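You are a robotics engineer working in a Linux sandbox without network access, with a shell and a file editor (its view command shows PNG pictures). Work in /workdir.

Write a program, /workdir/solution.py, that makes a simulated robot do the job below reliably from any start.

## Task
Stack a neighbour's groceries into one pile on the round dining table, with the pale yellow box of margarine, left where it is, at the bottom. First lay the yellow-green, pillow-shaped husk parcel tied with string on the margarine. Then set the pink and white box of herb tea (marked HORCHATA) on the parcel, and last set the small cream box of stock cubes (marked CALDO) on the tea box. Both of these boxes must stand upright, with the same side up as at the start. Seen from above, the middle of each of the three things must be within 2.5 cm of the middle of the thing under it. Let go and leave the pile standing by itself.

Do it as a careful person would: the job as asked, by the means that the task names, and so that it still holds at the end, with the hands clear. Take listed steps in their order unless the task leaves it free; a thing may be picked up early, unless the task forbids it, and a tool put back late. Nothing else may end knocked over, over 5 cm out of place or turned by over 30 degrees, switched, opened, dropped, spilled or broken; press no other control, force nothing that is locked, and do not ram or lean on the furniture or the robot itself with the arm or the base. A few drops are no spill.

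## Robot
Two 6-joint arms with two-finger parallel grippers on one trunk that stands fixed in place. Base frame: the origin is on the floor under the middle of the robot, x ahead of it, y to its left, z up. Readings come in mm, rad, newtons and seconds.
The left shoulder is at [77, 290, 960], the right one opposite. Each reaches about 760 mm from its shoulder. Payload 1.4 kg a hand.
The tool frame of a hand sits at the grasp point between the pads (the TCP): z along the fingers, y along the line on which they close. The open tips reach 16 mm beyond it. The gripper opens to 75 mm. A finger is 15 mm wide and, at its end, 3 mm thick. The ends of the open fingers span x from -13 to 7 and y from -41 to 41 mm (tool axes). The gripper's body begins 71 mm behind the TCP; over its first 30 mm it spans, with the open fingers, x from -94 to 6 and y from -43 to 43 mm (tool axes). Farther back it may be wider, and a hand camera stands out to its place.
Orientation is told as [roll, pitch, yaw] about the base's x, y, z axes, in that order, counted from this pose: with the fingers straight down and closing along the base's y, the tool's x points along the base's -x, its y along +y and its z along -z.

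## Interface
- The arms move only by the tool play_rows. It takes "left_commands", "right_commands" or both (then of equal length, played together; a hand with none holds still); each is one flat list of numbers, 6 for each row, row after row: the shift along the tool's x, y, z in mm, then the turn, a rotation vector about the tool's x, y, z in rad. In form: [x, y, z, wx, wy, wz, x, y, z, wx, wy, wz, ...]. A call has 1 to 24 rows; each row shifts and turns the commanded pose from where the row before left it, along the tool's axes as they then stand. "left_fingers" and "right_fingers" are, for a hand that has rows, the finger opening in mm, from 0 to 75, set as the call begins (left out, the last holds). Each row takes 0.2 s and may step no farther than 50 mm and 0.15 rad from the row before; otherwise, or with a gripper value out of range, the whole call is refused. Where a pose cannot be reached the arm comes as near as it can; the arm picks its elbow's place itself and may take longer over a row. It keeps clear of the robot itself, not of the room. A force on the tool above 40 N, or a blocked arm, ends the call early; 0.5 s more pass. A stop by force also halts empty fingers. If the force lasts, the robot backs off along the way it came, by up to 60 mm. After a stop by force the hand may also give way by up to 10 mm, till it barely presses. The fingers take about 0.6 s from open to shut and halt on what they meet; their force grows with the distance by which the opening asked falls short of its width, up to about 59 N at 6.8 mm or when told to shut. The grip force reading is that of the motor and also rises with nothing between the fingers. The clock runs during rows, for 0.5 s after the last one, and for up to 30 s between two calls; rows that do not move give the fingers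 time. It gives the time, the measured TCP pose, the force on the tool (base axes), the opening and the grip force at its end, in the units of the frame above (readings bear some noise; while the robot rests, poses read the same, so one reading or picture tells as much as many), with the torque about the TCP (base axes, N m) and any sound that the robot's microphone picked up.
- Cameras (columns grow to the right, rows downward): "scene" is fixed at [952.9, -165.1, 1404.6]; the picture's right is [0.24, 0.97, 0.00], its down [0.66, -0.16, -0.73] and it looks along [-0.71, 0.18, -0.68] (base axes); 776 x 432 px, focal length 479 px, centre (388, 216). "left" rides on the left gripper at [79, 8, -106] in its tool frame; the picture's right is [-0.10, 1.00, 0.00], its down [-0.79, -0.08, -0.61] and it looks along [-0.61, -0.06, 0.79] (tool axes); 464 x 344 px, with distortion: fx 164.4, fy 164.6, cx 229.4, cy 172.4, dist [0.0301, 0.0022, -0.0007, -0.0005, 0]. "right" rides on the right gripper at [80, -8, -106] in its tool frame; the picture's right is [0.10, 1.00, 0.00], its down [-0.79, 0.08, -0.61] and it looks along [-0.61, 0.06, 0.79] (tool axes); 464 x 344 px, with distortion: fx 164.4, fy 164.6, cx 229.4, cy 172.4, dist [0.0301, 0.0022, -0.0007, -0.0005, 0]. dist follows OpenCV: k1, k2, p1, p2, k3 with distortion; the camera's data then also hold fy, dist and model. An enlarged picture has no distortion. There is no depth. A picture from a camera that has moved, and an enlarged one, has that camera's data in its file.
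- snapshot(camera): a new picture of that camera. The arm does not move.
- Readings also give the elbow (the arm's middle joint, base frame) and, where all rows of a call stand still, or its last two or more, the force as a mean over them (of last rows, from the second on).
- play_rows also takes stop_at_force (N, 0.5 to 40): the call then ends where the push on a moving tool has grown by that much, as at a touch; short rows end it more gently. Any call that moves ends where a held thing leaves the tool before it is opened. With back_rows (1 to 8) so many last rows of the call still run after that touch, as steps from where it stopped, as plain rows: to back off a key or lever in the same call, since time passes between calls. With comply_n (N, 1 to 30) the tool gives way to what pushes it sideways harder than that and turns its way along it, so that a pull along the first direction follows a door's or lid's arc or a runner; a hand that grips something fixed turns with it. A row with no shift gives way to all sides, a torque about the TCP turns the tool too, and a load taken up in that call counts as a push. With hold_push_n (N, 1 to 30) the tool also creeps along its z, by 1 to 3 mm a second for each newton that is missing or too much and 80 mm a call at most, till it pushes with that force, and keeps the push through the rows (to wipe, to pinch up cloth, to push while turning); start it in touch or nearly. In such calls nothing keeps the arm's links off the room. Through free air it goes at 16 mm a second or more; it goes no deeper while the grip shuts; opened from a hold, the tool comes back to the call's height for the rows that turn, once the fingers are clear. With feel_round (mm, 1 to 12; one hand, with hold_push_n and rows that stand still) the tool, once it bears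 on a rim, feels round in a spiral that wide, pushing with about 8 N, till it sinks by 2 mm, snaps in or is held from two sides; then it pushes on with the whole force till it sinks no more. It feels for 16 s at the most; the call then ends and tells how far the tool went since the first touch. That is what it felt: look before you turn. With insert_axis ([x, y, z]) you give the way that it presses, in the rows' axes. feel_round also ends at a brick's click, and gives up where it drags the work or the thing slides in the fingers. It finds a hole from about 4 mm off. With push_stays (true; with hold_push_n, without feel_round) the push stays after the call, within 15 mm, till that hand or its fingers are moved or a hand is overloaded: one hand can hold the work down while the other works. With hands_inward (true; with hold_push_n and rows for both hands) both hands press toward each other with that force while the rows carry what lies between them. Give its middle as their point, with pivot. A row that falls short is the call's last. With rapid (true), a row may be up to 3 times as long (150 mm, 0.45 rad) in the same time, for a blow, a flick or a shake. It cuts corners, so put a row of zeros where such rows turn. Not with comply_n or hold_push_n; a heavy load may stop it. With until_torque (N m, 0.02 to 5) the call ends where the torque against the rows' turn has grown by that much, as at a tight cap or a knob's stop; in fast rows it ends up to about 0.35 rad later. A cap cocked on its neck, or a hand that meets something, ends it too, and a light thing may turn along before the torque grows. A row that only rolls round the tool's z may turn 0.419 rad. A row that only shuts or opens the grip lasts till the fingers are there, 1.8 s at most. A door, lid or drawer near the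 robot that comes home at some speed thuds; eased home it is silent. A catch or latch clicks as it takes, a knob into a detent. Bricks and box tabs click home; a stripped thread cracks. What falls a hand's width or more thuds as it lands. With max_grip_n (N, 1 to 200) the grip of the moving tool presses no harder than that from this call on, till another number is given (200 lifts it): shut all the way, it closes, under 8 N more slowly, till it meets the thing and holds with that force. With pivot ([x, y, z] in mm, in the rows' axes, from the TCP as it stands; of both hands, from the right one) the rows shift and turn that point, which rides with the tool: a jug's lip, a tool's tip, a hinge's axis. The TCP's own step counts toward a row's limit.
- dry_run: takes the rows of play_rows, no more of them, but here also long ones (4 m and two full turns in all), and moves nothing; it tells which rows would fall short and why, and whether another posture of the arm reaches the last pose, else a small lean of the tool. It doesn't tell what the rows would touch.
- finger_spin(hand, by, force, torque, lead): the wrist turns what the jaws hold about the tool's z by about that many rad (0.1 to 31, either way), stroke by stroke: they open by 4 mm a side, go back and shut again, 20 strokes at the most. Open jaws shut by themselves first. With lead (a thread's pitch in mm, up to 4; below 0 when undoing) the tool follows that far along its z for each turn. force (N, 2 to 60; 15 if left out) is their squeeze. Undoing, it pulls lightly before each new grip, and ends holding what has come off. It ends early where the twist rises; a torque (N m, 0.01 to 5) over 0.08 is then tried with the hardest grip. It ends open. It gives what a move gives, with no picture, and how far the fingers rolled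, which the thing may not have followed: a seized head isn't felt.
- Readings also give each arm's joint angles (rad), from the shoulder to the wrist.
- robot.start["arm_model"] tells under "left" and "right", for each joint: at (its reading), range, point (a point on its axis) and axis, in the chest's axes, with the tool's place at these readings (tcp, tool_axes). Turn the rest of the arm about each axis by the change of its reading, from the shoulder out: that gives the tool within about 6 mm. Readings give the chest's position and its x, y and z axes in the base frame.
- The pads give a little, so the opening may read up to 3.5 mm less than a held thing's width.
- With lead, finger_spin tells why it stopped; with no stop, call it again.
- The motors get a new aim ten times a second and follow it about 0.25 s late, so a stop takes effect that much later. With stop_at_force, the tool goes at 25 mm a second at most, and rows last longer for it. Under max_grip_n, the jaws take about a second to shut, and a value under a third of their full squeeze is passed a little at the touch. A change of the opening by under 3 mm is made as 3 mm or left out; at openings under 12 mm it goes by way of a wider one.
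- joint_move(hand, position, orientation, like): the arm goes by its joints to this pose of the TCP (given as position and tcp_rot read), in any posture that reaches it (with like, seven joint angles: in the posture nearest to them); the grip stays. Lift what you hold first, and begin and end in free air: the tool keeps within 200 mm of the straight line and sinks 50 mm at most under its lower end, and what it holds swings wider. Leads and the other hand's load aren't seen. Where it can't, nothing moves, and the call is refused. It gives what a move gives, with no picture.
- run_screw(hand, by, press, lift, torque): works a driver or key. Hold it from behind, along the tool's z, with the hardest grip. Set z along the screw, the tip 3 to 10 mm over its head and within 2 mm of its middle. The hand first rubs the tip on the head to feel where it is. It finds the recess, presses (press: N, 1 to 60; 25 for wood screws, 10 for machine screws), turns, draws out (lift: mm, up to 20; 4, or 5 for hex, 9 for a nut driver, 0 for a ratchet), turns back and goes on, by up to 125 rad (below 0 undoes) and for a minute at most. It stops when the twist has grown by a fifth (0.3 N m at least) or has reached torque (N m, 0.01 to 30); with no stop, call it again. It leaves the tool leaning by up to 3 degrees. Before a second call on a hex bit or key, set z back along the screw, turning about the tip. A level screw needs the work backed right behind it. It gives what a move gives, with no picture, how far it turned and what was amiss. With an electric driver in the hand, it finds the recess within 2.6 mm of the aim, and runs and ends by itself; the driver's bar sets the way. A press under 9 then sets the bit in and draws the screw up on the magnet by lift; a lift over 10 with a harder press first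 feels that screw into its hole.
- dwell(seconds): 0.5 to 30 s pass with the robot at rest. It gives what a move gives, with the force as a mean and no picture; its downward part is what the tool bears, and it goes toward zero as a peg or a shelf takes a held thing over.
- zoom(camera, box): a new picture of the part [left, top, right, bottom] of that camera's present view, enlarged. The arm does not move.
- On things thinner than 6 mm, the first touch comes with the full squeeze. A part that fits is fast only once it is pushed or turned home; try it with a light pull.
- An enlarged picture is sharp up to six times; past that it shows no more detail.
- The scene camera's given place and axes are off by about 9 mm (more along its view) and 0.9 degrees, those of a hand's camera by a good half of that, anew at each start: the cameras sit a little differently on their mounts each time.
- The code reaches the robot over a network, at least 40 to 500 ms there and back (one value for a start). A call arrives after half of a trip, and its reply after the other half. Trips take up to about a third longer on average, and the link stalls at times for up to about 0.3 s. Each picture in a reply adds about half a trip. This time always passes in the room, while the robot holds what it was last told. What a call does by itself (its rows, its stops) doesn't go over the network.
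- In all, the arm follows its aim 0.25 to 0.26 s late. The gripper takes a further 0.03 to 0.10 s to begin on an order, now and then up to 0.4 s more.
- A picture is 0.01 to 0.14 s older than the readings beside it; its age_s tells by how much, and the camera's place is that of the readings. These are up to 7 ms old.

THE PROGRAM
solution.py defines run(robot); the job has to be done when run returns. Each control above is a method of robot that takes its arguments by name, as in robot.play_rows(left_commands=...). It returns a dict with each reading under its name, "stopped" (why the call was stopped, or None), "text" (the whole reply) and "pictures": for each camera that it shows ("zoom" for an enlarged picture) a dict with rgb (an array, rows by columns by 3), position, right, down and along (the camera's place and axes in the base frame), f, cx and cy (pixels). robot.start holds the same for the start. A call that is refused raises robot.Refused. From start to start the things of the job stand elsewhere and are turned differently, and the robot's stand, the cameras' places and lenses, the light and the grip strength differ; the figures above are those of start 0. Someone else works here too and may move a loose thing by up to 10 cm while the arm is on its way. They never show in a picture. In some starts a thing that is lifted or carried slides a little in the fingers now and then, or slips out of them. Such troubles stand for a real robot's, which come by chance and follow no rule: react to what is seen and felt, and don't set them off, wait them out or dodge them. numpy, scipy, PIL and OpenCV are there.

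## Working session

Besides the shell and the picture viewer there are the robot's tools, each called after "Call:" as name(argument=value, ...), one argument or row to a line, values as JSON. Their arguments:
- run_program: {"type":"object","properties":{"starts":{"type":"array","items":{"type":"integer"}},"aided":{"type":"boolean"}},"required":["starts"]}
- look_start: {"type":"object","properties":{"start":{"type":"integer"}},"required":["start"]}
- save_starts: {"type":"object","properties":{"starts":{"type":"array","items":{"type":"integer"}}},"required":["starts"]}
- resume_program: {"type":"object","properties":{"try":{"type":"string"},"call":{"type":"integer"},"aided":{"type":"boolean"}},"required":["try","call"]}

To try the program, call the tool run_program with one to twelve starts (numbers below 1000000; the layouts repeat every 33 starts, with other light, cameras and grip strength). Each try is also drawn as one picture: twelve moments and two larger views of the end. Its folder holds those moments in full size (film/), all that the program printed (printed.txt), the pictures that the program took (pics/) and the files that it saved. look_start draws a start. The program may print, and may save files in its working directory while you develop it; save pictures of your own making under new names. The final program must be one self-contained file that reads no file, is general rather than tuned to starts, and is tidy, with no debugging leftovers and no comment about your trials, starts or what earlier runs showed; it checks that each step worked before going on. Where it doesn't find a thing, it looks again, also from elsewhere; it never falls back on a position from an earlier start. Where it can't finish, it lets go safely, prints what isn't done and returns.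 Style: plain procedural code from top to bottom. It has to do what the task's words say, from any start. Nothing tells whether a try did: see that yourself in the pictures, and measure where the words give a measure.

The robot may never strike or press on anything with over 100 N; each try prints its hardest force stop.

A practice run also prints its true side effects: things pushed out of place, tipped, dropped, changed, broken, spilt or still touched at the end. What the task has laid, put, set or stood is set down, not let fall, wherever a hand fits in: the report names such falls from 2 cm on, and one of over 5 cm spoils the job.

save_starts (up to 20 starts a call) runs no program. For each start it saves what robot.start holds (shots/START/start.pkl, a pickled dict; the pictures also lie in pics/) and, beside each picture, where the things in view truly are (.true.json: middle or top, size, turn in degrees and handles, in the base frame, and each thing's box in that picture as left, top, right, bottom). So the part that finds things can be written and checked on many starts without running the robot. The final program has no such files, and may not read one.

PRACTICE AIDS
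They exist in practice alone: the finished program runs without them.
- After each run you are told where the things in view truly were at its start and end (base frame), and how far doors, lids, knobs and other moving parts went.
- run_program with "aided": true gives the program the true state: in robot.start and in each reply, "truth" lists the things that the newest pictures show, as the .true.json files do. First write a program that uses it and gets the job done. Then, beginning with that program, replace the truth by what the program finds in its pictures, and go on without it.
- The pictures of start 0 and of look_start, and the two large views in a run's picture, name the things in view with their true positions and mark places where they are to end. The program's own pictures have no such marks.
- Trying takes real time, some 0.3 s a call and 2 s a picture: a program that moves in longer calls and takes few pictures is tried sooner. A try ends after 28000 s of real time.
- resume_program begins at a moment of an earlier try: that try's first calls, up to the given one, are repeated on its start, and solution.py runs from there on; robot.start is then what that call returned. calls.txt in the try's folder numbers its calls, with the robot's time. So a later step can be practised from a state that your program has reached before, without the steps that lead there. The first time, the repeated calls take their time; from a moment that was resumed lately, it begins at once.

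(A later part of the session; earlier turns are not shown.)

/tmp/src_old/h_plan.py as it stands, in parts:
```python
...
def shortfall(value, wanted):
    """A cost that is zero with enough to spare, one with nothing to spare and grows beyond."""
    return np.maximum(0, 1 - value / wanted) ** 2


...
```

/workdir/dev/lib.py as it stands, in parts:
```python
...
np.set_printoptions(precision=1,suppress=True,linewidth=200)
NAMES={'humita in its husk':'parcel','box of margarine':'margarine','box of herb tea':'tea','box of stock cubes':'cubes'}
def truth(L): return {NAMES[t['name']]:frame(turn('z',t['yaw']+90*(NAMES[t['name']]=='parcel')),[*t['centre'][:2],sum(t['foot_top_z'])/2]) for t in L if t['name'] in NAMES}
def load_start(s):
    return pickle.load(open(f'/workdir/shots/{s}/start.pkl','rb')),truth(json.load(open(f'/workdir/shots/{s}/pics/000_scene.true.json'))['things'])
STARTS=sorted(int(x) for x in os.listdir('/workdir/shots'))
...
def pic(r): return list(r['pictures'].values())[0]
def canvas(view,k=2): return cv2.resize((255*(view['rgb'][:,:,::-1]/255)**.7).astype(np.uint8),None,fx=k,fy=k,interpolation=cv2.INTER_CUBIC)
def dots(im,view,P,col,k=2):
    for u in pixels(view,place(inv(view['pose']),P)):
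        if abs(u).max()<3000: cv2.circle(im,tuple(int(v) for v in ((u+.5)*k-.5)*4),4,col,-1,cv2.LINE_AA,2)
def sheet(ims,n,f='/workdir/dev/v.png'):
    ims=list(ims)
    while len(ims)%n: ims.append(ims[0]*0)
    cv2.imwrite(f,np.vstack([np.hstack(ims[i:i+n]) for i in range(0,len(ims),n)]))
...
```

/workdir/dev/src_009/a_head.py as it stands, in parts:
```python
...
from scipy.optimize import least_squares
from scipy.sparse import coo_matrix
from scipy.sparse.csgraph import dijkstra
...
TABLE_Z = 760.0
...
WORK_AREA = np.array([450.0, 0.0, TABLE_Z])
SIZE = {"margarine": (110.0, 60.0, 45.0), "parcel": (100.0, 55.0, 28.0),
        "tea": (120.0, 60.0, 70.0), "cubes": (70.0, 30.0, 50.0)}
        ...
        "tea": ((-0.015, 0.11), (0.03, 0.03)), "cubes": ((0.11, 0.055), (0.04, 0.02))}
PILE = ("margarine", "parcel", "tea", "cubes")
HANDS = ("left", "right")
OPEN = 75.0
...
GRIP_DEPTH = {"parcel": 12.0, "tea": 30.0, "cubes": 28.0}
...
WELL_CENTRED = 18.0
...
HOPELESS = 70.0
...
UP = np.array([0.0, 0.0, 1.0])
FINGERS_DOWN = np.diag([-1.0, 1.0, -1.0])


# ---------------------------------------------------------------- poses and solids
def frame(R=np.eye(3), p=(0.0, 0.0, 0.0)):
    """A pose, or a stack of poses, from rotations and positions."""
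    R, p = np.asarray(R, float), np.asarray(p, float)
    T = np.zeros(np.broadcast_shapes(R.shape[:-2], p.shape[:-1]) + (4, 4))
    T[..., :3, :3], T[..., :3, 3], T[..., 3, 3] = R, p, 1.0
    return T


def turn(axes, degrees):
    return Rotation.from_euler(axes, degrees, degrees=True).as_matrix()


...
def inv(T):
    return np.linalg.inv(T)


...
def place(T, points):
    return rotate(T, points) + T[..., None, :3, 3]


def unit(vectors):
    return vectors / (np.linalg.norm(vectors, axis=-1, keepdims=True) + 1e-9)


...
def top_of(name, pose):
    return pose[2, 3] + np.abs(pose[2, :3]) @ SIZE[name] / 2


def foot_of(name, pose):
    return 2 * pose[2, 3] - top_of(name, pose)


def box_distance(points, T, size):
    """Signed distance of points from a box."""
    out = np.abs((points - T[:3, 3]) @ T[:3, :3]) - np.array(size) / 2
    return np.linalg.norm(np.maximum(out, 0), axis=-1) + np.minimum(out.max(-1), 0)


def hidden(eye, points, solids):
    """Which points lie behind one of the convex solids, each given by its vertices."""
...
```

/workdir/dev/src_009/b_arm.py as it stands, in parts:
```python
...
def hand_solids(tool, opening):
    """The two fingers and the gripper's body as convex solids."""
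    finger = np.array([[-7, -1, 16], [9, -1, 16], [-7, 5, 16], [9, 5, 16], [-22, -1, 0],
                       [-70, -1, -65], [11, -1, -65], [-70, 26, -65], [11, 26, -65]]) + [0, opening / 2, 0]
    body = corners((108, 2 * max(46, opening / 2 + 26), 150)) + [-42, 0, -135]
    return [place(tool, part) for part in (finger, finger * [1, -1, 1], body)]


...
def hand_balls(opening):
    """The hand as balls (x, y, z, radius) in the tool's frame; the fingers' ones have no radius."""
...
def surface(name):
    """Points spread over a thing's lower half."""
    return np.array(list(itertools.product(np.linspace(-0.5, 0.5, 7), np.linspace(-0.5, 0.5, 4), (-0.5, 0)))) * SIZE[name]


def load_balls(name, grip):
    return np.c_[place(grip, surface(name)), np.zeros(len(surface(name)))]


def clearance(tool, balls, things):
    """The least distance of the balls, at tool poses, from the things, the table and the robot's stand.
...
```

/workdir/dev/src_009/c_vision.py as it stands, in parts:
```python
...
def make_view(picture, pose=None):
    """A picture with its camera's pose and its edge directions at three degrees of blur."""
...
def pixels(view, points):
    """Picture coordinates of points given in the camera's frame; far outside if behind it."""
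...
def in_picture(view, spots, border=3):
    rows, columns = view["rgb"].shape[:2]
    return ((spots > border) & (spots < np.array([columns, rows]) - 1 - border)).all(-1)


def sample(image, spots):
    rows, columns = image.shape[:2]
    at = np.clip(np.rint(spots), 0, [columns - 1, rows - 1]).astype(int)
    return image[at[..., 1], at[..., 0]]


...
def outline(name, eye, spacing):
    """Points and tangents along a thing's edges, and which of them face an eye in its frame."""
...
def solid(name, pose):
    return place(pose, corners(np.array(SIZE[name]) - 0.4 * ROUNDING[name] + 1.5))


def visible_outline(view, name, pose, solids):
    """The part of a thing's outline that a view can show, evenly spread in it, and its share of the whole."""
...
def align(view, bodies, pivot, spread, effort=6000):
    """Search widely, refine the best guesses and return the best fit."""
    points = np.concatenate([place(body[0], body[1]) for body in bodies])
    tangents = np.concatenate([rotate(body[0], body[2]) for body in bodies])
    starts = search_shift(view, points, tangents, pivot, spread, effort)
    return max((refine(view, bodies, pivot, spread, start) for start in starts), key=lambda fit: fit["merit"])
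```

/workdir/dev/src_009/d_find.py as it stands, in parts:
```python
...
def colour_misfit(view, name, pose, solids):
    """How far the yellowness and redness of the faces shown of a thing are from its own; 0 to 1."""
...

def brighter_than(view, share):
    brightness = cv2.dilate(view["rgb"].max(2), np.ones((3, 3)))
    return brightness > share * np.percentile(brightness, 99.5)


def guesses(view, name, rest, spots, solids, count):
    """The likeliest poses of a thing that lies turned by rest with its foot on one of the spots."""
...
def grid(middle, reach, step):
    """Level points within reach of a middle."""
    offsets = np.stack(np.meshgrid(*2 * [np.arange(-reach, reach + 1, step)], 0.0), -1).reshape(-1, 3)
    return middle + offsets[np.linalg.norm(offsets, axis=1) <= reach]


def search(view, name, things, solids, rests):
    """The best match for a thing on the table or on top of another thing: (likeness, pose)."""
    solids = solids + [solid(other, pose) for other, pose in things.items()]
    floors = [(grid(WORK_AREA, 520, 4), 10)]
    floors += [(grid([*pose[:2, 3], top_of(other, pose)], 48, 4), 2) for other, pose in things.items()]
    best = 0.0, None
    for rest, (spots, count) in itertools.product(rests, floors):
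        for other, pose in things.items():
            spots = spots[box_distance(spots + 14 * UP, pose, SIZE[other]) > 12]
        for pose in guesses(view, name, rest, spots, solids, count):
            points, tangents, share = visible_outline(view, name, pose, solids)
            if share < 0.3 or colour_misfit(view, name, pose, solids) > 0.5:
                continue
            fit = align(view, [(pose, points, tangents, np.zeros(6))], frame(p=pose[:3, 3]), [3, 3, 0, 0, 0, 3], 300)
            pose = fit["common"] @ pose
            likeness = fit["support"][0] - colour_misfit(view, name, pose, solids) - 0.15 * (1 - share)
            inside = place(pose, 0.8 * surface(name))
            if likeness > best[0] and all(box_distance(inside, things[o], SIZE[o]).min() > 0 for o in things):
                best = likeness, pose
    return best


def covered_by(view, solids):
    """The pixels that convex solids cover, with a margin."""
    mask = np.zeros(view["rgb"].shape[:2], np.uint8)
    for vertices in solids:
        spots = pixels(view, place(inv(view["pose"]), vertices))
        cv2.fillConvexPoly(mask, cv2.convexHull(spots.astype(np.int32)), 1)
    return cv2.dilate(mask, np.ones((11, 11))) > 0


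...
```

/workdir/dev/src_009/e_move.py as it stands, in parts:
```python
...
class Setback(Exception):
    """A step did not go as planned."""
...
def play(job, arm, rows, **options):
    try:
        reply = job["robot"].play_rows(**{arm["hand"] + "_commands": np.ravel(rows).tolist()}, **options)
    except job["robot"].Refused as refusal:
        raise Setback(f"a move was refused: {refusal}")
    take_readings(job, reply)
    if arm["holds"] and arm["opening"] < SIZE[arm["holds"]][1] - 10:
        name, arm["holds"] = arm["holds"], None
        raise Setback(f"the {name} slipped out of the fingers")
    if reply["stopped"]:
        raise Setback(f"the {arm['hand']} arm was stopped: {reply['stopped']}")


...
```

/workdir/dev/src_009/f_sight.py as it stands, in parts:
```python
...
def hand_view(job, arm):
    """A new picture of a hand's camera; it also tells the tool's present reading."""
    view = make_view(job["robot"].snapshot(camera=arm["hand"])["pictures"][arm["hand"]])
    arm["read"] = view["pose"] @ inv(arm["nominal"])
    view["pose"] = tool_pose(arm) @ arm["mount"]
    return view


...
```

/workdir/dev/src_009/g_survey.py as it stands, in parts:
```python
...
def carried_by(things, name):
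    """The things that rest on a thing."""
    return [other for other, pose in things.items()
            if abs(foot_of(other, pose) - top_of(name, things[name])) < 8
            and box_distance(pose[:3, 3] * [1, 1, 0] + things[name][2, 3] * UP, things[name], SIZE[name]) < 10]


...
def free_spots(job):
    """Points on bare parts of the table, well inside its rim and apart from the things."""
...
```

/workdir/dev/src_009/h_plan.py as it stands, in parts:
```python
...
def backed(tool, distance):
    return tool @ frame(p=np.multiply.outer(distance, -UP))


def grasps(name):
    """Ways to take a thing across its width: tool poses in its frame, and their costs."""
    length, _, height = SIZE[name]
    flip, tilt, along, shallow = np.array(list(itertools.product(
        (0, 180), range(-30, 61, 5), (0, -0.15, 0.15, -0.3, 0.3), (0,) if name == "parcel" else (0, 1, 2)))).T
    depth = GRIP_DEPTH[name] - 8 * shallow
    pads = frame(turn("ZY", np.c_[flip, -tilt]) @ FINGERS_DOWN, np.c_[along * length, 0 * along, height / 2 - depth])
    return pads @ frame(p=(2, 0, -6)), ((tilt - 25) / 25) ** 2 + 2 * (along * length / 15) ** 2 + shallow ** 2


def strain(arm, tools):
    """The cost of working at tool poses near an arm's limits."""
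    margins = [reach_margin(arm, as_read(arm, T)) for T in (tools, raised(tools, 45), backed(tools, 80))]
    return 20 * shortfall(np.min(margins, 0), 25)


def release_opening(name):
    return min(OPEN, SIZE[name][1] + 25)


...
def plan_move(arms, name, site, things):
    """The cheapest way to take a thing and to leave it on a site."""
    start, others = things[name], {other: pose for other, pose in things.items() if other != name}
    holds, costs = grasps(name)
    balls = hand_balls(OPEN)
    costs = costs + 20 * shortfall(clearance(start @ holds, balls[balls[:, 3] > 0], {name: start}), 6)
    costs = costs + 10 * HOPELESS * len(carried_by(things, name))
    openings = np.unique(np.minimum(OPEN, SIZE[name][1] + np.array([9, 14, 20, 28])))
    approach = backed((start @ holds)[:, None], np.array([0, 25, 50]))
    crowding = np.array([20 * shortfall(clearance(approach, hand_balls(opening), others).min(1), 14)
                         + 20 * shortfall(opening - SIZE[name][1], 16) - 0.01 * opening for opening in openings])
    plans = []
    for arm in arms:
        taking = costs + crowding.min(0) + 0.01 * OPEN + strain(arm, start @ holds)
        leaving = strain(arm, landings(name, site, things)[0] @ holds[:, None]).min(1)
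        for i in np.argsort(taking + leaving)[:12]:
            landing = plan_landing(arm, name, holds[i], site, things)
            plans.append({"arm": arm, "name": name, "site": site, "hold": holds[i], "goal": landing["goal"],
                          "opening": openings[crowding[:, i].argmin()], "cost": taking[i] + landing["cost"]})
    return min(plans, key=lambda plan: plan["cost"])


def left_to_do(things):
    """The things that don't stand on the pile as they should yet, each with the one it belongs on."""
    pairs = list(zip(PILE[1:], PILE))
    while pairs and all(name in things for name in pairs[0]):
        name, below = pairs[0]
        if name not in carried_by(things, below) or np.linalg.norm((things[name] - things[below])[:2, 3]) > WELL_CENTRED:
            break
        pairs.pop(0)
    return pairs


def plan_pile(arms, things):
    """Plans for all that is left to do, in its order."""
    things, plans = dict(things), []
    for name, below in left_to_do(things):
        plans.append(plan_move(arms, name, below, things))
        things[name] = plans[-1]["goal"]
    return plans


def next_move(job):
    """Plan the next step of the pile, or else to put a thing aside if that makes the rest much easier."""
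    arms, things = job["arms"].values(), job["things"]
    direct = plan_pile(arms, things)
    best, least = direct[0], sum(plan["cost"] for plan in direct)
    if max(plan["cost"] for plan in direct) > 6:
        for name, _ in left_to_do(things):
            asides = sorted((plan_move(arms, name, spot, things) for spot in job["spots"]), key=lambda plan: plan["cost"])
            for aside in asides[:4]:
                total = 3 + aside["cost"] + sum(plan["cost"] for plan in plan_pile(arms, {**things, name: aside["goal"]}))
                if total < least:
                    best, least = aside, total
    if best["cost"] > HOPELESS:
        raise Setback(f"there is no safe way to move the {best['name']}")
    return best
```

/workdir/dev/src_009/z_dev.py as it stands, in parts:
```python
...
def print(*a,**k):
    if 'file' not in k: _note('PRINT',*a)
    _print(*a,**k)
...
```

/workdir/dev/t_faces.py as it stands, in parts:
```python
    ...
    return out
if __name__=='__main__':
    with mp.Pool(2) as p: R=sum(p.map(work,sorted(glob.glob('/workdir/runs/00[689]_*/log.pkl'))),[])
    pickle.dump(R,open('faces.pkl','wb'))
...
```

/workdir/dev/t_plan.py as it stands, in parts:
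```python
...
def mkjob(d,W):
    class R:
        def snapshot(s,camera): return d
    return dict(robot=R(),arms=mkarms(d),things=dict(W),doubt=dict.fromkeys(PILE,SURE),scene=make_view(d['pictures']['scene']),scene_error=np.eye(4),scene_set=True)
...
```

```bash
cd /workdir && python - <<'E'
import re
def sub(f,a,b,n=1):
    s=open(f).read();assert s.count(a)>=1,(f,a);assert n!=1 or s.count(a)==1,(f,a,s.count(a));open(f,'w').write(s.replace(a,b))
f='src/a_head.py'
sub(f,'from scipy.sparse import coo_matrix','from scipy.signal import detrend\nfrom scipy.sparse import coo_matrix')
sub(f,'PILE = (','''# How dark the print of the tea box and of the stock cubes is on each face (axis, side), from the bottom up.
PRINT = {(0, -1): "00000200000", (0, 1): "00000200000", (1, -1): "21440032256", (1, 1): "23301111100",
         (2, -1): "00000000000", (2, 1): "00013331000"}
BOXES = ("tea", "cubes")
PILE = (''')
sub(f,'''def box_distance(''','''def rest_of(pose):
    """The turn that puts a thing squarely on the face that is lowest in a pose."""
    return max(RESTS, key=lambda rest: rest[2] @ pose[2, :3])


def is_upright(pose):
    return pose[2, 2] > 0.98


def standing(name, rest, spots):
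    """The poses of a thing that is turned by rest and has its foot on the spots."""
    return frame(rest, spots + top_of(name, frame(rest)) * UP)


def box_distance(''')
sub(f,'FINGERS_DOWN = np.diag([-1.0, 1.0, -1.0])','''FINGERS_DOWN = np.diag([-1.0, 1.0, -1.0])
# A box upright, on a side and on an end; then the same with the opposite face up.
RESTS = Rotation.from_euler("xy", [[0, 0], [90, 0], [0, 90], [180, 0], [-90, 0], [0, -90]], True).as_matrix().round()''')
f='src/b_arm.py'
sub(f,'''    """Points spread over a thing's lower half."""
    return np.array(list(itertools.product(np.linspace(-0.5, 0.5, 7), np.linspace(-0.5, 0.5, 4), (-0.5, 0)))) * SIZE[name]
''','''    """Points spread over a thing."""
    return np.array(list(itertools.product(*(np.linspace(-0.5, 0.5, count) for count in (7, 4, 3))))) * SIZE[name]


def width_in(name, grip):
    """A thing's size along the line on which the fingers close."""
    return SIZE[name][np.abs(grip[1, :3]).argmax()]
''')
f='src/e_move.py'
sub(f,'SIZE[arm["holds"]][1] - 10','width_in(arm["holds"], arm["grip"]) - 10')
f='src/d_find.py'
sub(f,'''def brighter_than(''','''def read_print(view, name, pose, solids):
    """Which of the four poses with the same outline suits a box's print best: (match from -1 to 1, pose).

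    Some doubt counts in favour of the side that was thought to be the top.
    """
    eye, results = view["pose"][:3, 3], []
    along, up = (part.ravel() for part in np.meshgrid(np.linspace(-0.3, 0.3, 12), np.linspace(-0.42, 0.42, 22)))
    for flip in ((1, 1, 1), (-1, -1, 1), (1, -1, -1), (-1, 1, -1)):
        turned, seen, printed = pose @ frame(np.diag(flip)), [0.0], [0.0]
        for (axis, side), profile in PRINT.items():
            points = place(turned, np.insert(np.c_[along, up], axis, side / 2, 1) * SIZE[name])
            spots = pixels(view, place(inv(view["pose"]), points))
            facing = unit(eye - points.mean(0)) @ turned[:3, axis] * side
            if facing > 0.25 and in_picture(view, spots).all() and not hidden(eye, points, solids).any():
                darkness = -np.log(sample(view["rgb"], spots)[:, 1] + 25).reshape(len(profile), -1).mean(1)
                seen.extend(facing * detrend(darkness))
                printed.extend(facing * detrend([int(digit) / 10 for digit in profile]))
        match = np.dot(seen, printed) / (np.linalg.norm(seen) * np.linalg.norm(printed) + 0.01)
        results.append((match + 0.1 * flip[2], turned))
    return max(results, key=lambda result: result[0])


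def brighter_than(''')
E
cd dev && cat > t_print.py <<'E'
from lib import *
import multiprocessing as mp
src=open('/workdir/src/d_find.py').read()
exec(src[src.index('def read_print'):src.index('def brighter_than')].replace('def read_print','def rp').replace('return max(results, key=lambda result: result[0])','return [r[0] for r in results]').replace(' + 0.1 * flip[2]',''))
def work(f):
    out=[]
    for i,(k,kw,r) in enumerate(pickle.load(open(f,'rb'))):
        if k not in('zoom','snapshot') or not r.get('truth') or i%2: continue
        tr=truth([t for t in r['truth'] if t.get('tilt',0)<2]);view=make_view(pic(r));eye=view['pose'][:3,3];hand=k=='snapshot' and kw['camera']!='scene'
        for n in('tea','cubes'):
            if n not in tr: continue
            sol=[solid(o,tr[o]) for o in tr if o!=n];pose=tr[n]
            if hand:
                d=(pose[:3,3]-eye)
                if unit(d)@view['pose'][:3,2]<.6 or np.linalg.norm(d)>400: continue
                tool=view['pose']@inv(frame(np.array([[0,1,0],[-.79,0,-.61],[-.61,0,.79]]).T,[80,0,-106]))
                sol+=hand_solids(tool,75)
            P,Tn,share=visible_outline(view,n,pose,sol)
            if share<.5: continue
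            fit=align(view,[(pose,P,Tn,np.zeros(6))],frame(p=pose[:3,3]),[10,10,10,1.5,1.5,1.5] if hand else [12,12,5,.3,.3,.3],2000)
            if fit['support'][0]<.55: continue
            out.append((n,'hand' if hand else k,f.split('/')[-2],i,rp(view,n,fit['common']@pose,sol),view['rgb'].astype(np.uint8),{a:b for a,b in view.items() if a in('pose','lens','focal','centre')},fit['common']@pose,sol))
    return out
if __name__=='__main__':
    with mp.Pool(2) as p: R=sum(p.map(work,sorted(glob.glob('/workdir/runs/00[689]_*/log.pkl'))),[])
    pickle.dump(R,open('print.pkl','wb'));np.set_printoptions(precision=2)
    for n in BOXES:
        for k in('hand','zoom','snapshot'):
            M=np.array([r[4] for r in R if r[0]==n and r[1]==k]);d=M[:,:2].max(1)-M[:,2:].max(1)
            print(n,k,len(M),'match',np.percentile(M[:,:2].max(1),[0,5,25,50,95]),'margin',np.percentile(d,[0,1,5,25,50]))
    for r in R:
        if max(r[4][:2])<max(r[4][2:])-.05: print(r[:4],np.array(r[4]))
E
OMP_NUM_THREADS=1 timeout 570 python t_print.py
```

```text
tea hand 237 match [-0.06  0.    0.39  0.62  0.82] margin [-0.35 -0.14 -0.    0.    0.08]
tea zoom 101 match [0.4  0.57 0.73 0.77 0.86] margin [-0.   -0.    0.23  0.46  0.52]
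tea snapshot 87 match [0.54 0.75 0.8  0.83 0.86] margin [0.29 0.36 0.46 0.57 0.63]
cubes hand 282 match [-0.23  0.01  0.58  0.69  0.87] margin [-0.47 -0.21 -0.1   0.    0.19]
cubes zoom 92 match [0.37 0.66 0.72 0.75 0.85] margin [0.01 0.24 0.39 0.52 0.64]
cubes snapshot 69 match [0.39 0.57 0.7  0.75 0.82] margin [0.04 0.15 0.29 0.46 0.59]
('cubes', 'hand', '006_start1', 94) [0.49 0.49 0.58 0.58]
('cubes', 'hand', '006_start10', 94) [0.59 0.59 0.67 0.67]
('cubes', 'hand', '006_start10', 96) [0.55 0.55 0.65 0.65]
('cubes', 'hand', '006_start10', 98) [0.54 0.54 0.65 0.65]
('tea', 'hand', '006_start13', 82) [0.56 0.56 0.71 0.71]
('tea', 'hand', '006_start13', 84) [0.57 0.57 0.7  0.7 ]
('tea', 'hand', '006_start13', 88) [0.56 0.56 0.69 0.69]
('cubes', 'hand', '006_start4', 30) [ 0.47  0.18  0.54 -0.03]
('cubes', 'hand', '006_start4', 36) [-0.21 -0.21  0.27  0.27]
('cubes', 'hand', '008_start12', 54) [ 0.31 -0.26  0.05  0.55]
('cubes', 'hand', '008_start12', 104) [ 0.21  0.37  0.51 -0.  ]
('tea', 'hand', '008_start12', 112) [0.13 0.21 0.56 0.03]
('cubes', 'hand', '008_start15', 134) [0.43 0.43 0.49 0.49]
('cubes', 'hand', '008_start27', 46) [0.23 0.23 0.43 0.43]
('cubes', 'hand', '008_start27', 48) [0.3  0.3  0.41 0.41]
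('cubes', 'hand', '008_start27', 162) [0.44 0.44 0.54 0.54]
('cubes', 'hand', '008_start29', 152) [0.35 0.35 0.48 0.48]
('cubes', 'hand', '009_start0', 20) [0.58 0.58 0.64 0.64]
('tea', 'hand', '009_start12', 70) [0.39 0.21 0.49 0.01]
('tea', 'hand', '009_start12', 80) [0.11 0.21 0.52 0.05]
('cubes', 'hand', '009_start12', 108) [0.53 0.53 0.62 0.62]
('cubes', 'hand', '009_start15', 26) [0.5  0.5  0.62 0.62]
('cubes', 'hand', '009_start25', 48) [0.27 0.27 0.5  0.5 ]
('cubes', 'hand', '009_start25', 52) [0.28 0.28 0.49 0.49]
('tea', 'hand', '009_start25', 166) [-0.06 -0.06  0.    0.  ]
('cubes', 'hand', '009_start27', 152) [0.35 0.35 0.51 0.51]
('cubes', 'hand', '009_start27', 154) [0.47 0.47 0.6  0.6 ]
('cubes', 'hand', '009_start27', 158) [0.43 0.43 0.56 0.56]
('cubes', 'hand', '009_start29', 122) [0.59 0.59 0.64 0.64]
```

```bash
cd /workdir && python - <<'E'
f='src/d_find.py';s=open(f).read()
a,b=s.index('def read_print'),s.index('def brighter_than')
s=s[:a]+'''def print_match(view, name, pose, solids):
    """How well the faces that a view shows of a box bear out its print; about zero if it can't tell."""
    eye, match = view["pose"][:3, 3], 0.0
    along, up = (part.ravel() for part in np.meshgrid(np.linspace(-0.3, 0.3, 12), np.linspace(-0.42, 0.42, 22)))
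    for (axis, side), profile in PRINT.items():
        points = place(pose, np.insert(np.c_[along, up], axis, side / 2, 1) * SIZE[name])
        spots = pixels(view, place(inv(view["pose"]), points))
        facing = unit(eye - points.mean(0)) @ pose[:3, axis] * side
        if facing > 0.25 and in_picture(view, spots).all() and not hidden(eye, points, solids).any():
            seen = detrend(-np.log(sample(view["rgb"], spots)[:, 1] + 25).reshape(len(profile), -1).mean(1))
            printed = unit(detrend([float(digit) for digit in profile]))
            match += facing * (seen @ printed / np.hypot(np.linalg.norm(seen), 0.02) - 0.35)
    return match


def read_print(view, name, pose, solids):
    """Of the four poses of a box with the same outline, the one that suits its print: (match, pose).

    In doubt, the side that was taken for the top stays the top.
    """
    poses = [pose @ frame(np.diag(flip)) for flip in ((1, 1, 1), (-1, -1, 1), (1, -1, -1), (-1, 1, -1))]
    matches = np.array([print_match(view, name, turned, solids) for turned in poses]) - [0, 0.01, 0.15, 0.15]
    return matches.max(), poses[matches.argmax()]


'''+s[b:]
open(f,'w').write(s)
f='src/a_head.py';s=open(f).read()
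s=s.replace('''PRINT = {(0, -1): "00000200000", (0, 1): "00000200000", (1, -1): "21440032256", (1, 1): "23301111100",
         (2, -1): "00000000000", (2, 1): "00013331000"}''','''PRINT = {(0, -1): "00000200000", (0, 1): "00000200000", (1, -1): "21440032256", (1, 1): "23301111100",
         (2, 1): "00013331000"}''').replace("# How dark the print of the tea box and of the stock cubes is on each face (axis, side), from the bottom up.","# How dark the two boxes' print is on each face (axis, side), from the bottom up; their undersides are blank.")
open(f,'w').write(s)
E
cd dev && cat > t_print2.py <<'E'
from lib import *
R=pickle.load(open('print.pkl','rb'));np.set_printoptions(precision=2);O=[];ims=[]
for r in R:
    view=dict(r[6],rgb=r[5].astype(np.float32));m=np.array([print_match(view,r[0],r[7]@frame(np.diag(f)),r[8]) for f in ((1, 1, 1), (-1, -1, 1), (1, -1, -1), (-1, 1, -1))]);O.append(m)
    if m[:2].max()<m[2:].max()-.1:
        print(r[:4],m);im=canvas(view,1);P,_,fc=outline(r[0],place(inv(r[7]),view['pose'][None,:3,3])[0],6.);dots(im,view,place(r[7],P[fc]),(0,0,255),1);ims.append(cv2.resize(im,(464,344)))
O=np.array(O)
for n in BOXES:
    for k in('hand','zoom','snapshot'):
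        M=O[[r[0]==n and r[1]==k for r in R]];d=M[:,:2].max(1)-M[:,2:].max(1)
        print(n,k,len(M),'match',np.percentile(M[:,:2].max(1),[0,5,25,50,95]),'margin',np.percentile(d,[0,1,5,25,50]))
sheet(ims[:16],4)
E
OMP_NUM_THREADS=1 timeout 570 python t_print2.py
```

```text
('cubes', 'hand', '006_start4', 36) [-0.22 -0.22  0.27  0.27]
('cubes', 'hand', '008_start12', 54) [-0.31 -0.9  -0.26  0.22]
('cubes', 'hand', '008_start12', 104) [0.23 0.33 0.48 0.07]
('tea', 'hand', '008_start12', 112) [-0.15 -0.08  0.19 -0.22]
('cubes', 'hand', '008_start27', 46) [0.27 0.27 0.47 0.47]
('cubes', 'hand', '008_start27', 48) [0.32 0.32 0.45 0.45]
('cubes', 'hand', '008_start27', 162) [0.4 0.4 0.5 0.5]
('cubes', 'hand', '008_start29', 152) [0.22 0.22 0.37 0.37]
('tea', 'hand', '009_start12', 70) [ 0.05 -0.07  0.15 -0.22]
('tea', 'hand', '009_start12', 80) [-0.15 -0.07  0.16 -0.2 ]
('cubes', 'hand', '009_start15', 26) [0.26 0.26 0.45 0.45]
('cubes', 'hand', '009_start25', 48) [0.15 0.15 0.43 0.43]
('cubes', 'hand', '009_start25', 52) [0.11 0.11 0.39 0.39]
('tea', 'hand', '009_start25', 166) [-0.22 -0.22  0.    0.  ]
('cubes', 'hand', '009_start27', 152) [0.33 0.33 0.51 0.51]
('cubes', 'hand', '009_start27', 154) [0.38 0.38 0.53 0.53]
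('cubes', 'hand', '009_start27', 158) [0.38 0.38 0.52 0.52]
tea hand 237 match [-0.28  0.    0.21  0.43  0.69] margin [-0.27 -0.18 -0.    0.    0.12]
tea zoom 101 match [0.29 0.35 0.57 0.71 0.91] margin [0.   0.   0.28 0.38 0.43]
tea snapshot 87 match [0.3  0.41 0.71 0.76 0.91] margin [0.34 0.35 0.36 0.44 0.69]
cubes hand 282 match [-0.63  0.    0.33  0.51  0.75] margin [-0.53 -0.28 -0.04  0.    0.19]
cubes zoom 92 match [0.12 0.32 0.51 0.64 0.88] margin [0.19 0.21 0.3  0.37 0.46]
cubes snapshot 69 match [0.34 0.36 0.44 0.63 0.88] margin [0.24 0.26 0.32 0.38 0.46]
```

View /workdir/dev/v.png

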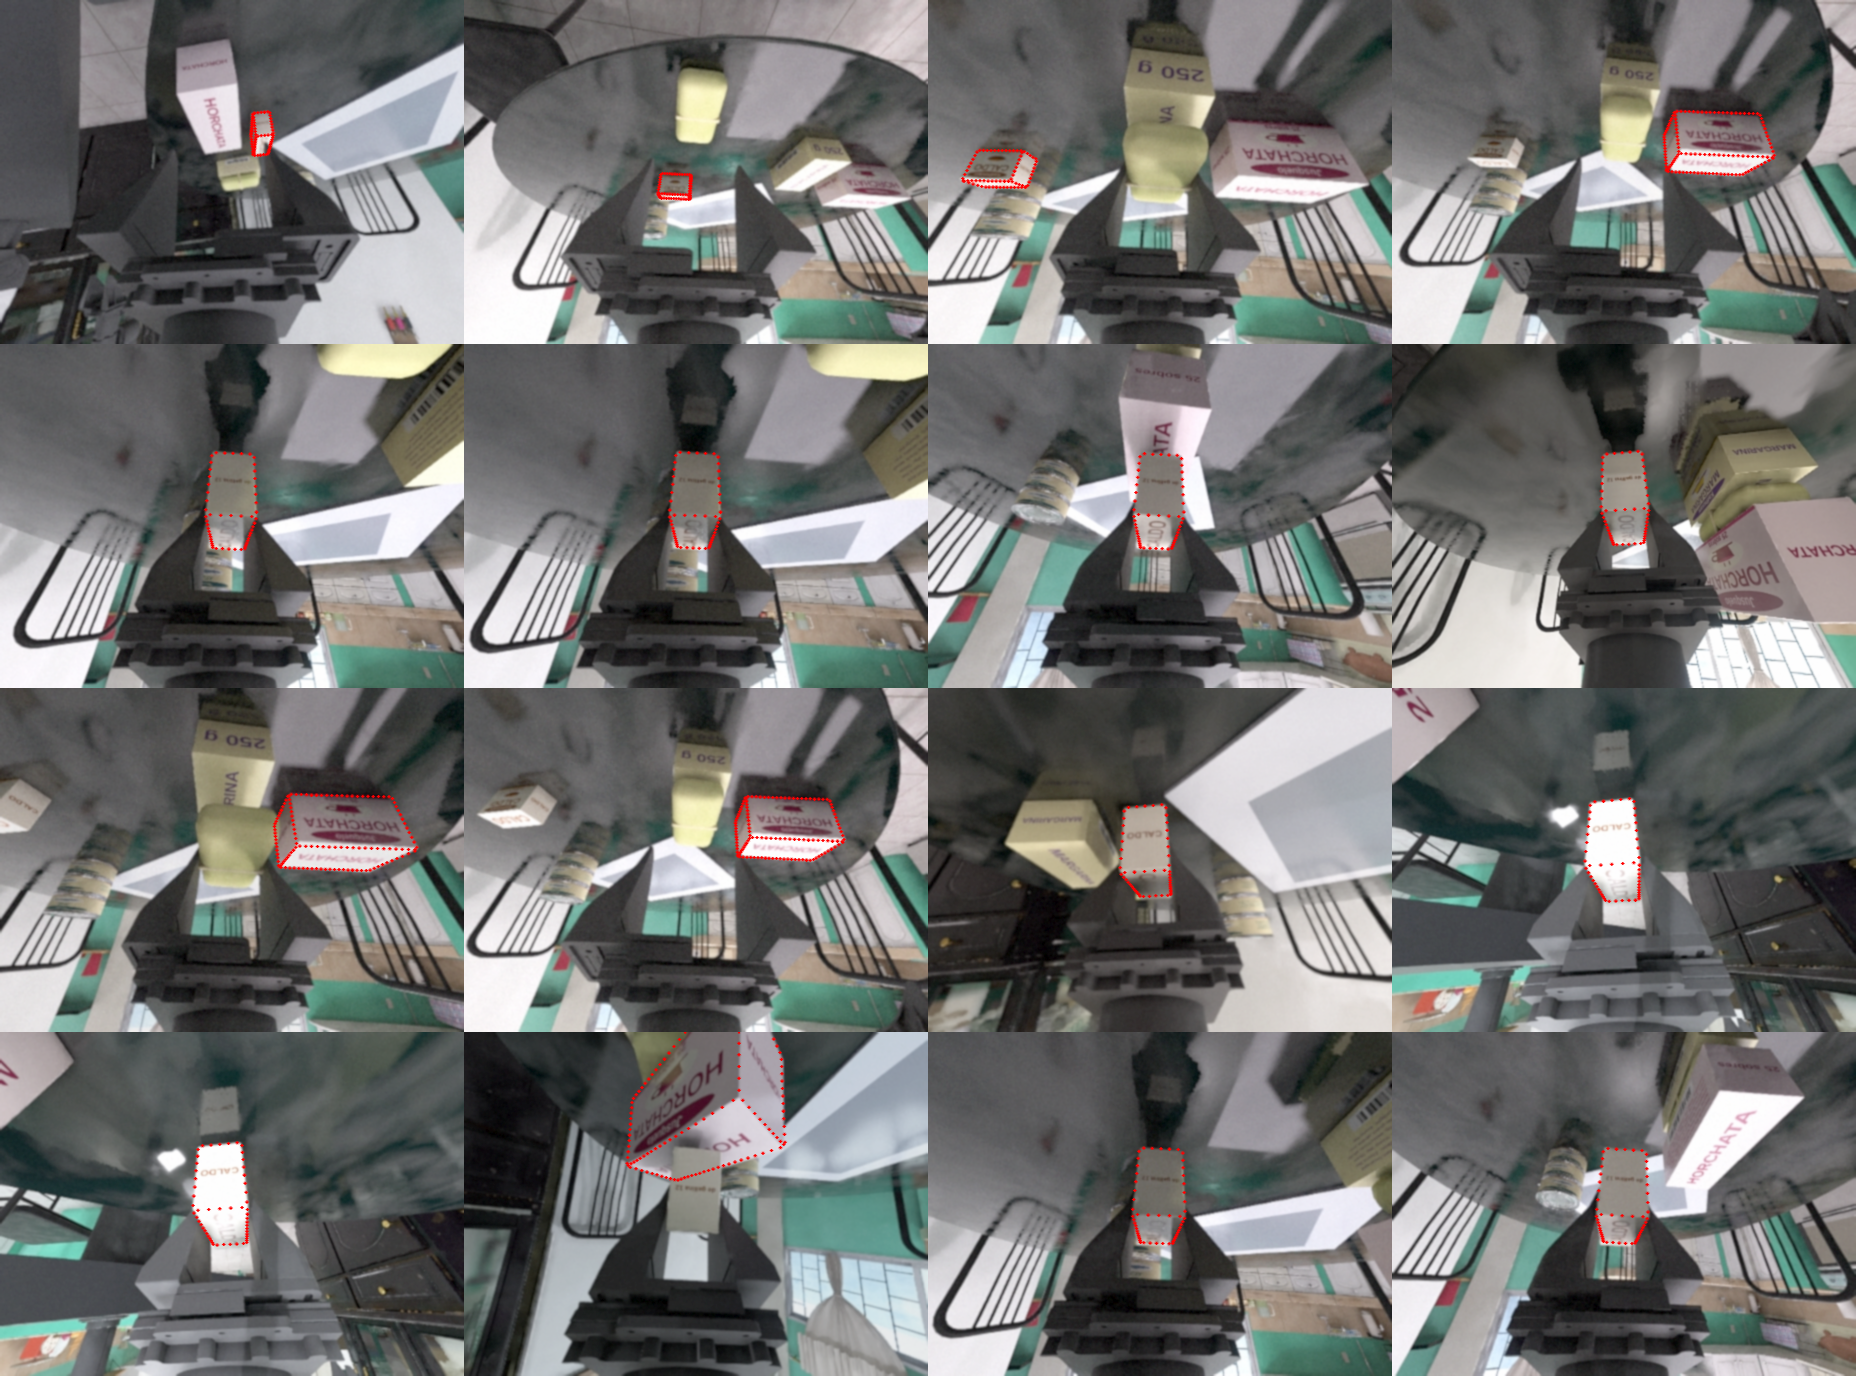

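```bash
cd /workdir && cat > dev/ed.py <<'E'
def sub(f,a,b,n=1):
    f='/workdir/src/'+f;s=open(f).read();assert s.count(a)>=1,(f,a);assert n!=1 or s.count(a)==1,(f,a,s.count(a));open(f,'w').write(s.replace(a,b))
def swap(f,start,end,new):
    f='/workdir/src/'+f;s=open(f).read();a=s.index(start);b=s.index(end,a+1) if end else len(s);open(f,'w').write(s[:a]+new+s[b:])
E
cd dev && python - <<'E'
from ed import *
f='d_find.py'
swap(f,'def print_match','def brighter_than','''def print_match(view, name, pose, solids):
    """How well the faces that a view shows of a box bear out its print; about zero if it can't tell."""
    eye, match = view["pose"][:3, 3], 0.0
    along, up = (part.ravel() for part in np.meshgrid(np.linspace(-0.3, 0.3, 12), np.linspace(-0.42, 0.42, 22)))
    for (axis, side), profile in PRINT.items():
        points = place(pose, np.insert(np.c_[along, up], axis, side / 2, 1) * SIZE[name])
        spots = pixels(view, place(inv(view["pose"]), points))
        facing = unit(eye - points.mean(0)) @ pose[:3, axis] * side
        if facing > 0.25 and in_picture(view, spots).all() and not hidden(eye, points, solids).any():
            seen = detrend(-np.log(sample(view["rgb"], spots)[:, 1] + 25).reshape(len(profile), -1).mean(1))
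            printed = unit(detrend([float(digit) for digit in profile]))
            match += facing * (seen @ printed / np.hypot(np.linalg.norm(seen), 0.02) - 0.35)
    return match


def print_matches(view, name, pose, solids):
    """The match of a box's print as it is posed and with top and bottom swapped, whichever side is its front."""
    return [max(print_match(view, name, pose @ frame(flip @ turn("z", yaw)), solids) for yaw in (0, 180))
            for flip in RESTS[::3]]


''')
swap(f,'def search(','def covered_by','''def search(view, name, rest, things, solids):
    """The best match for a thing that lies turned by rest on the table or on another thing: (likeness, pose)."""
    floors = [(grid(WORK_AREA, 520, 4), 10)]
    floors += [(grid([*pose[:2, 3], top_of(other, pose)], 48, 4), 2) for other, pose in things.items()]
    best = 0.0, None
    for spots, count in floors:
        for other, pose in things.items():
            spots = spots[box_distance(spots + 14 * UP, pose, SIZE[other]) > 12]
        for pose in guesses(view, name, rest, spots, solids, count):
            points, tangents, share = visible_outline(view, name, pose, solids)
            if share < 0.3 or colour_misfit(view, name, pose, solids) > 0.5:
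                continue
            fit = align(view, [(pose, points, tangents, np.zeros(6))], frame(p=pose[:3, 3]), [3, 3, 0, 0, 0, 3], 300)
            pose = fit["common"] @ pose
            likeness = fit["support"][0] - colour_misfit(view, name, pose, solids) - 0.15 * (1 - share)
            inside = place(pose, 0.8 * surface(name))
            if likeness > best[0] and all(box_distance(inside, things[o], SIZE[o]).min() > 0 for o in things):
                best = likeness, pose
    return best


''')
f='h_plan.py'
swap(f,'def grasps(','def strain(','''def grasps(name, pose, axis):
    """Ways to take a thing across one of its level axes: tool poses in its frame, and their costs."""
    across, up = np.eye(3)[axis], rest_of(pose)[2]
    axes = np.column_stack([np.cross(across, up), across, up])
    length, width, height = SIZE[name] @ np.abs(axes)
    depths = np.arange(min(GRIP_DEPTH[name], height - 15), 9, -8)
    flip, tilt, along, depth = np.array(list(itertools.product(
        (0, 180), range(-55, 61, 5), np.array([0, -0.15, 0.15, -0.3, 0.3]) * length, depths))).T
    pads = frame(turn("ZY", np.c_[flip, -tilt]) @ FINGERS_DOWN, np.c_[along, 0 * along, height / 2 - depth])
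    costs = ((tilt - 25) / 25) ** 2 + 2 * (along / 15) ** 2 + ((depths[0] - depth) / 8) ** 2 + 10 * (width > 65)
    return frame(axes) @ pads @ frame(p=(2, 0, -6)), costs


''')
swap(f,'def release_opening(','def left_to_do(','''def release_opening(name, hold):
    return min(OPEN, width_in(name, inv(hold)) + 25)


def landings(name, site, things):
    """A thing's poses on a site, and their costs; a site is the thing to stand on, or a pose of any heading."""
    yaws, costs = np.arange(0, 360, 10.0), np.zeros(36)
    if isinstance(site, str):
        below = things[site]
        heading = turn("z", np.degrees(np.arctan2(below[1, 0], below[0, 0])))
        site, costs = standing(name, heading, [*below[:2, 3], top_of(site, below)]), 0.5 * np.sin(np.radians(yaws)) ** 2
    return frame(turn("z", yaws[:, None]) @ site[:3, :3], site[:3, 3]), costs


def plan_landing(arm, name, hold, site, things):
    """The cheapest pose in which to leave a thing on a site, and its cost."""
    goals, costs = landings(name, site, things)
    beside = {other: pose for other, pose in things.items()
              if other != name and top_of(other, pose) > foot_of(name, goals[0]) + 1}
    hands = backed((goals @ hold)[:, None], np.array([0, 40]))
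    room = np.minimum(clearance(hands, hand_balls(release_opening(name, hold)), beside).min(1),
                      clearance(goals, load_balls(name, np.eye(4)), beside))
    costs = costs + strain(arm, goals @ hold) + 20 * shortfall(room, 14)
    return {"goal": goals[costs.argmin()], "cost": costs.min()}


def pick_ups(name, things):
    """All ways to take a thing where it lies: tool poses in its frame, openings of the fingers, and costs."""
    start, others = things[name], {other: pose for other, pose in things.items() if other != name}
    balls, ways = hand_balls(OPEN), []
    for axis, width in enumerate(SIZE[name]):
        if width < OPEN and rest_of(start)[2, axis] == 0:
            holds, costs = grasps(name, start, axis)
            costs += 20 * shortfall(clearance(start @ holds, balls[balls[:, 3] > 0], {name: start}), 6)
            openings = np.unique(np.minimum(OPEN, width + np.array([9, 14, 20, 28])))
            approach = backed((start @ holds)[:, None], np.array([0, 25, 50]))
            crowding = np.array([20 * shortfall(clearance(approach, hand_balls(opening), others).min(1), 14)
                                 + 20 * shortfall(opening - width, 16) + 0.01 * (OPEN - opening) for opening in openings])
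            ways.append((holds, openings[crowding.argmin(0)], costs + crowding.min(0)))
    holds, openings, costs = map(np.concatenate, zip(*ways))
    return holds, openings, costs + 10 * HOPELESS * len(carried_by(things, name))


def plan_moves(arms, name, sites, things):
    """For each of the sites, the cheapest way to take a thing and to leave it there."""
    holds, openings, costs = pick_ups(name, things)
    plans = [[] for _ in sites]
    for arm in arms:
        taking = costs + strain(arm, things[name] @ holds)
        fair = np.flatnonzero(taking <= max(taking.min(), HOPELESS))
        for site, choices in zip(sites, plans):
            tools = landings(name, site, things)[0] @ holds[fair, None]
            leaving = strain(arm, tools).min(1) + 20 * shortfall(clearance(tools[:, 0], hand_balls(OPEN), {}), 14)
            for i in fair[np.argsort(taking[fair] + leaving)[:12]]:
                landing = plan_landing(arm, name, holds[i], site, things)
                choices.append({"arm": arm, "name": name, "site": site, "hold": holds[i], "opening": openings[i],
                                "goal": landing["goal"], "cost": taking[i] + landing["cost"]})
    return [min(choices, key=lambda plan: plan["cost"]) for choices in plans]


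''')
swap(f,'def left_to_do(',None,'''def left_to_do(things):
    """The things that don't stand on the pile as they should yet, each with the one it belongs on."""
    pairs = list(zip(PILE[1:], PILE))
    while pairs and all(name in things for name in pairs[0]):
        name, below = pairs[0]
        centred = np.linalg.norm((things[name] - things[below])[:2, 3]) < WELL_CENTRED
        if not (centred and is_upright(things[name]) and name in carried_by(things, below)):
            break
        pairs.pop(0)
    return pairs


def plan_pile(arms, things):
    """Plans for all that is left to do, in its order."""
    things, plans = dict(things), []
    for name, below in left_to_do(things):
        plans += plan_moves(arms, name, [below], things)
        things[name] = plans[-1]["goal"]
    return plans


def plan_stacking(arms, things, spots):
    """Plan the next step of the pile, or else to put a thing aside if that makes the rest much easier."""
    direct = plan_pile(arms, things)
    best, least = direct[0], sum(plan["cost"] for plan in direct)
    if max(plan["cost"] for plan in direct) > 6:
        for name, _ in left_to_do(things):
            asides = plan_moves(arms, name, [standing(name, RESTS[0], spot) for spot in spots], things)
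            for aside in sorted(asides, key=lambda plan: plan["cost"])[:4]:
                rest = plan_pile(arms, {**things, name: aside["goal"]})
                total = 3 + aside["cost"] + sum(plan["cost"] for plan in rest)
                if total < least:
                    best, least = aside, total
    return best


def plan_righting(arms, name, things, spots):
    """Plan the move that best brings a fallen thing nearer to standing upright, a quarter turn at a time."""
    def merit(plan):
        turns_left = 0 if is_upright(plan["goal"]) else 1 if abs(plan["goal"][2, 0]) > 0.5 else 2
        return plan["cost"] + 35 * turns_left

    sites = [standing(name, rest, spot) for rest in RESTS if rest[2] @ things[name][2, :3] > -0.5 for spot in spots]
    return min(plan_moves(arms, name, sites, things), key=merit)


def next_move(job):
    arms, things = job["arms"].values(), job["things"]
    fallen = [plan_righting(arms, name, things, job["spots"]) for name in things if not is_upright(things[name])]
    best = min(fallen, key=lambda plan: plan["cost"]) if fallen else plan_stacking(arms, things, job["spots"])
    if best["cost"] > HOPELESS:
        raise Setback(f"there is no safe way to move the {best['name']}")
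    return best
''')
E
cat > t_right.py <<'E'
from lib import *
import multiprocessing as mp
from t_plan import mkjob
def rs(T): return ['up','y+','x-','dn','y-','x+'][int(np.argmax([r[2]@T[2,:3] for r in RESTS]))]
def pl(p,T):
    a=T@p['hold'];b=p['goal']@p['hold'];tl=lambda a:np.degrees(np.arccos(-a[2,2]))*np.sign(-a[2,0])
    return f"{p['arm']['hand'][0]} w{width_in(p['name'],inv(p['hold'])):.0f} t{tl(a):.0f}>{tl(b):.0f} {rs(p['goal'])} c{p['cost']:.0f}".ljust(26)
def one(k):
    rng=np.random.default_rng(k);s=STARTS[k%32];d,W=load_start(s);job=mkjob(d,W);name=BOXES[k%2];th=job['things']
    job['spots']=free_spots(job)
    for n,b in list(zip(PILE[1:],PILE))[:PILE.index(name)-1]: th[n]=landings(n,b,th)[0][0]
    src=th.pop(name)[:3,3];m=th['margarine'][:3,3]
    while 1:
        p=src+(m-src)*rng.uniform(0,1)+rng.normal(size=3)*40;p[2]=TABLE_Z
        T=standing(name,turn('z',rng.uniform(0,360))@RESTS[rng.choice([1,4,1,4,1,4,2,5,3])],p)
        if clearance(T,load_balls(name,np.eye(4)),th)>3: break
    th[name]=T;o=f'{s:2d} {name:5s} {rs(T)} gap{clearance(T,load_balls(name,np.eye(4)),{a:b for a,b in th.items() if a!=name}):.0f} '.ljust(22);t=time.time()
    for i in range(4):
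        if is_upright(th[name]): break
        job['spots']=[p for p in job['spots'] if min(box_distance(p,th[n],SIZE[n]) for n in th if n!=name)>85]
        p=plan_righting(job['arms'].values(),name,th,job['spots']);o+='| '+pl(p,th[name]);th[name]=p['goal']
        if p['cost']>HOPELESS: o+='HOPELESS';break
    return o+'%.0fs'%(time.time()-t)
if __name__=='__main__':
    for o in mp.Pool(2).imap(one,range(int(sys.argv[1]),int(sys.argv[2]))): print(o,flush=True)
E
OMP_NUM_THREADS=1 timeout 570 python t_right.py 0 40
```

```text
 0 tea   y+ gap20     | l w70 t30>-60 x+ c19      | l w60 t40>-50 up c0       17s
 1 cubes y- gap6      | l w70 t-35>55 up c29      3s
 2 tea   x+ gap20     | l w60 t25>25 x+ c0        | r w60 t40>-50 up c0       19s
 3 cubes y+ gap20     | l w50 t40>-50 x- c0       | l w30 t45>-45 up c1       17s
 4 tea   dn gap20     | r w60 t25>-65 x- c3       | l w60 t45>-45 up c4       16s
 5 cubes y- gap20     | l w50 t-35>55 x- c17      | l w30 t40>-50 up c1       18s
 6 tea   x+ gap20     | l w60 t25>25 x+ c0        | r w60 t40>-50 up c0       21s
 8 cubes y- gap6      | l w70 t45>-45 dn c22      | l w30 t40>-50 x- c1       | l w50 t25>25 x- c0        | l w50 t25>25 x- c0        32s
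 9 tea   y+ gap11     | l w70 t25>-65 x- c22      | l w60 t25>25 x- c0        | l w60 t25>25 x- c0        | l w60 t25>25 x- c0        24s
10 cubes dn gap20     | l w30 t40>-50 x- c1       | l w50 t25>25 x- c0        | l w50 t25>25 x- c0        | l w50 t25>25 x- c0        40s
11 tea   x+ gap15     | r w60 t40>-50 up c0       11s
12 cubes y- gap20     | r w50 t45>-45 x- c3       | r w30 t35>35 x- c0        | r w30 t30>30 x- c0        | r w30 t30>30 x- c0        26s
13 tea   y+ gap4      | l w70 t30>-60 x+ c19      | l w60 t40>-50 up c0       17s
14 cubes x+ gap20     | l w30 t45>-45 up c1       10s
15 tea   y- gap20     | l w70 t15>-75 x+ c24      | l w60 t25>25 x+ c0        | l w60 t-35>55 up c7       26s
16 cubes y- gap20     | l w70 t-35>55 up c28      6s
17 tea   y- gap20     | l w70 t30>-60 x+ c19      | l w60 t25>25 x+ c0        | r w60 t40>-50 up c0       25s
18 cubes y- gap20     | l w70 t45>-45 up c20      8s
19 tea   x- gap20     | l w60 t25>25 x- c0        | l w60 t25>25 x- c0        | l w60 t25>25 x- c0        | l w60 t25>25 x- c0        53s
20 cubes dn gap20     | r w30 t50>-40 x- c10      | l w30 t55>-35 up c3       21s
21 tea   y+ gap20     | l w70 t30>-60 x+ c19      | r w60 t40>-50 up c0       23s
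22 cubes y- gap20     | r w50 t40>-50 x+ c2       | l w30 t45>-45 up c1       18s
23 tea   y- gap13     | l w70 t15>-75 x+ c24      | l w60 t25>25 x+ c0        | l w60 t-35>55 up c7       28s
24 cubes x+ gap20     | l w50 t25>25 x+ c0        | r w30 t45>-45 up c1       22s
25 tea   x- gap9      | l w60 t40>-50 up c0       8s
26 cubes y- gap20     | l w50 t40>-50 x- c0       | l w30 t45>-45 up c1       17s
27 tea   y+ gap4      | r w70 t20>-70 x+ c28      | r w60 t25>25 x+ c0        | r w60 t35>-55 up c1       6s
28 cubes y- gap20     | l w70 t35>-55 up c30      3s
29 tea   x+ gap20     | l w60 t-25>65 up c32      11s
30 cubes dn gap20     | l w30 t-30>60 x+ c10      | r w50 t25>25 x+ c0        | r w30 t45>-45 up c1       27s
31 tea   y- gap5      | r w70 t45>-45 x+ c24      | l w60 t40>-50 up c0       17s
32 cubes y+ gap20     | l w70 t45>-45 up c20      7s
 0 tea   y- gap9      | l w70 t30>-60 x- c19      | l w60 t40>-50 up c0       21s
 1 cubes y+ gap20     | l w70 t45>-45 up c20      7s
 2 tea   y+ gap20     | l w70 t25>-65 x+ c21      | l w60 t40>-50 up c0       16s
 3 cubes y+ gap20     | l w50 t10>10 y+ c0        | r w50 t40>-50 x- c0       | l w30 t45>-45 up c1       24s
 4 tea   y+ gap6      | l w70 t30>-60 x- c19      | l w60 t25>25 x- c0        | l w60 t25>25 x- c0        | l w60 t25>25 x- c0        39s
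 5 cubes x+ gap8      | r w50 t45>45 x+ c1        | r w30 t-40>50 up c7       17s
 6 tea   dn gap14     | l w60 t30>-60 x+ c5       | l w60 t25>25 x+ c0        | r w60 t40>-50 up c0       28s
 8 cubes y+ gap20     | l w50 t40>-50 x+ c0       | l w30 t40>-50 up c1       19s
```

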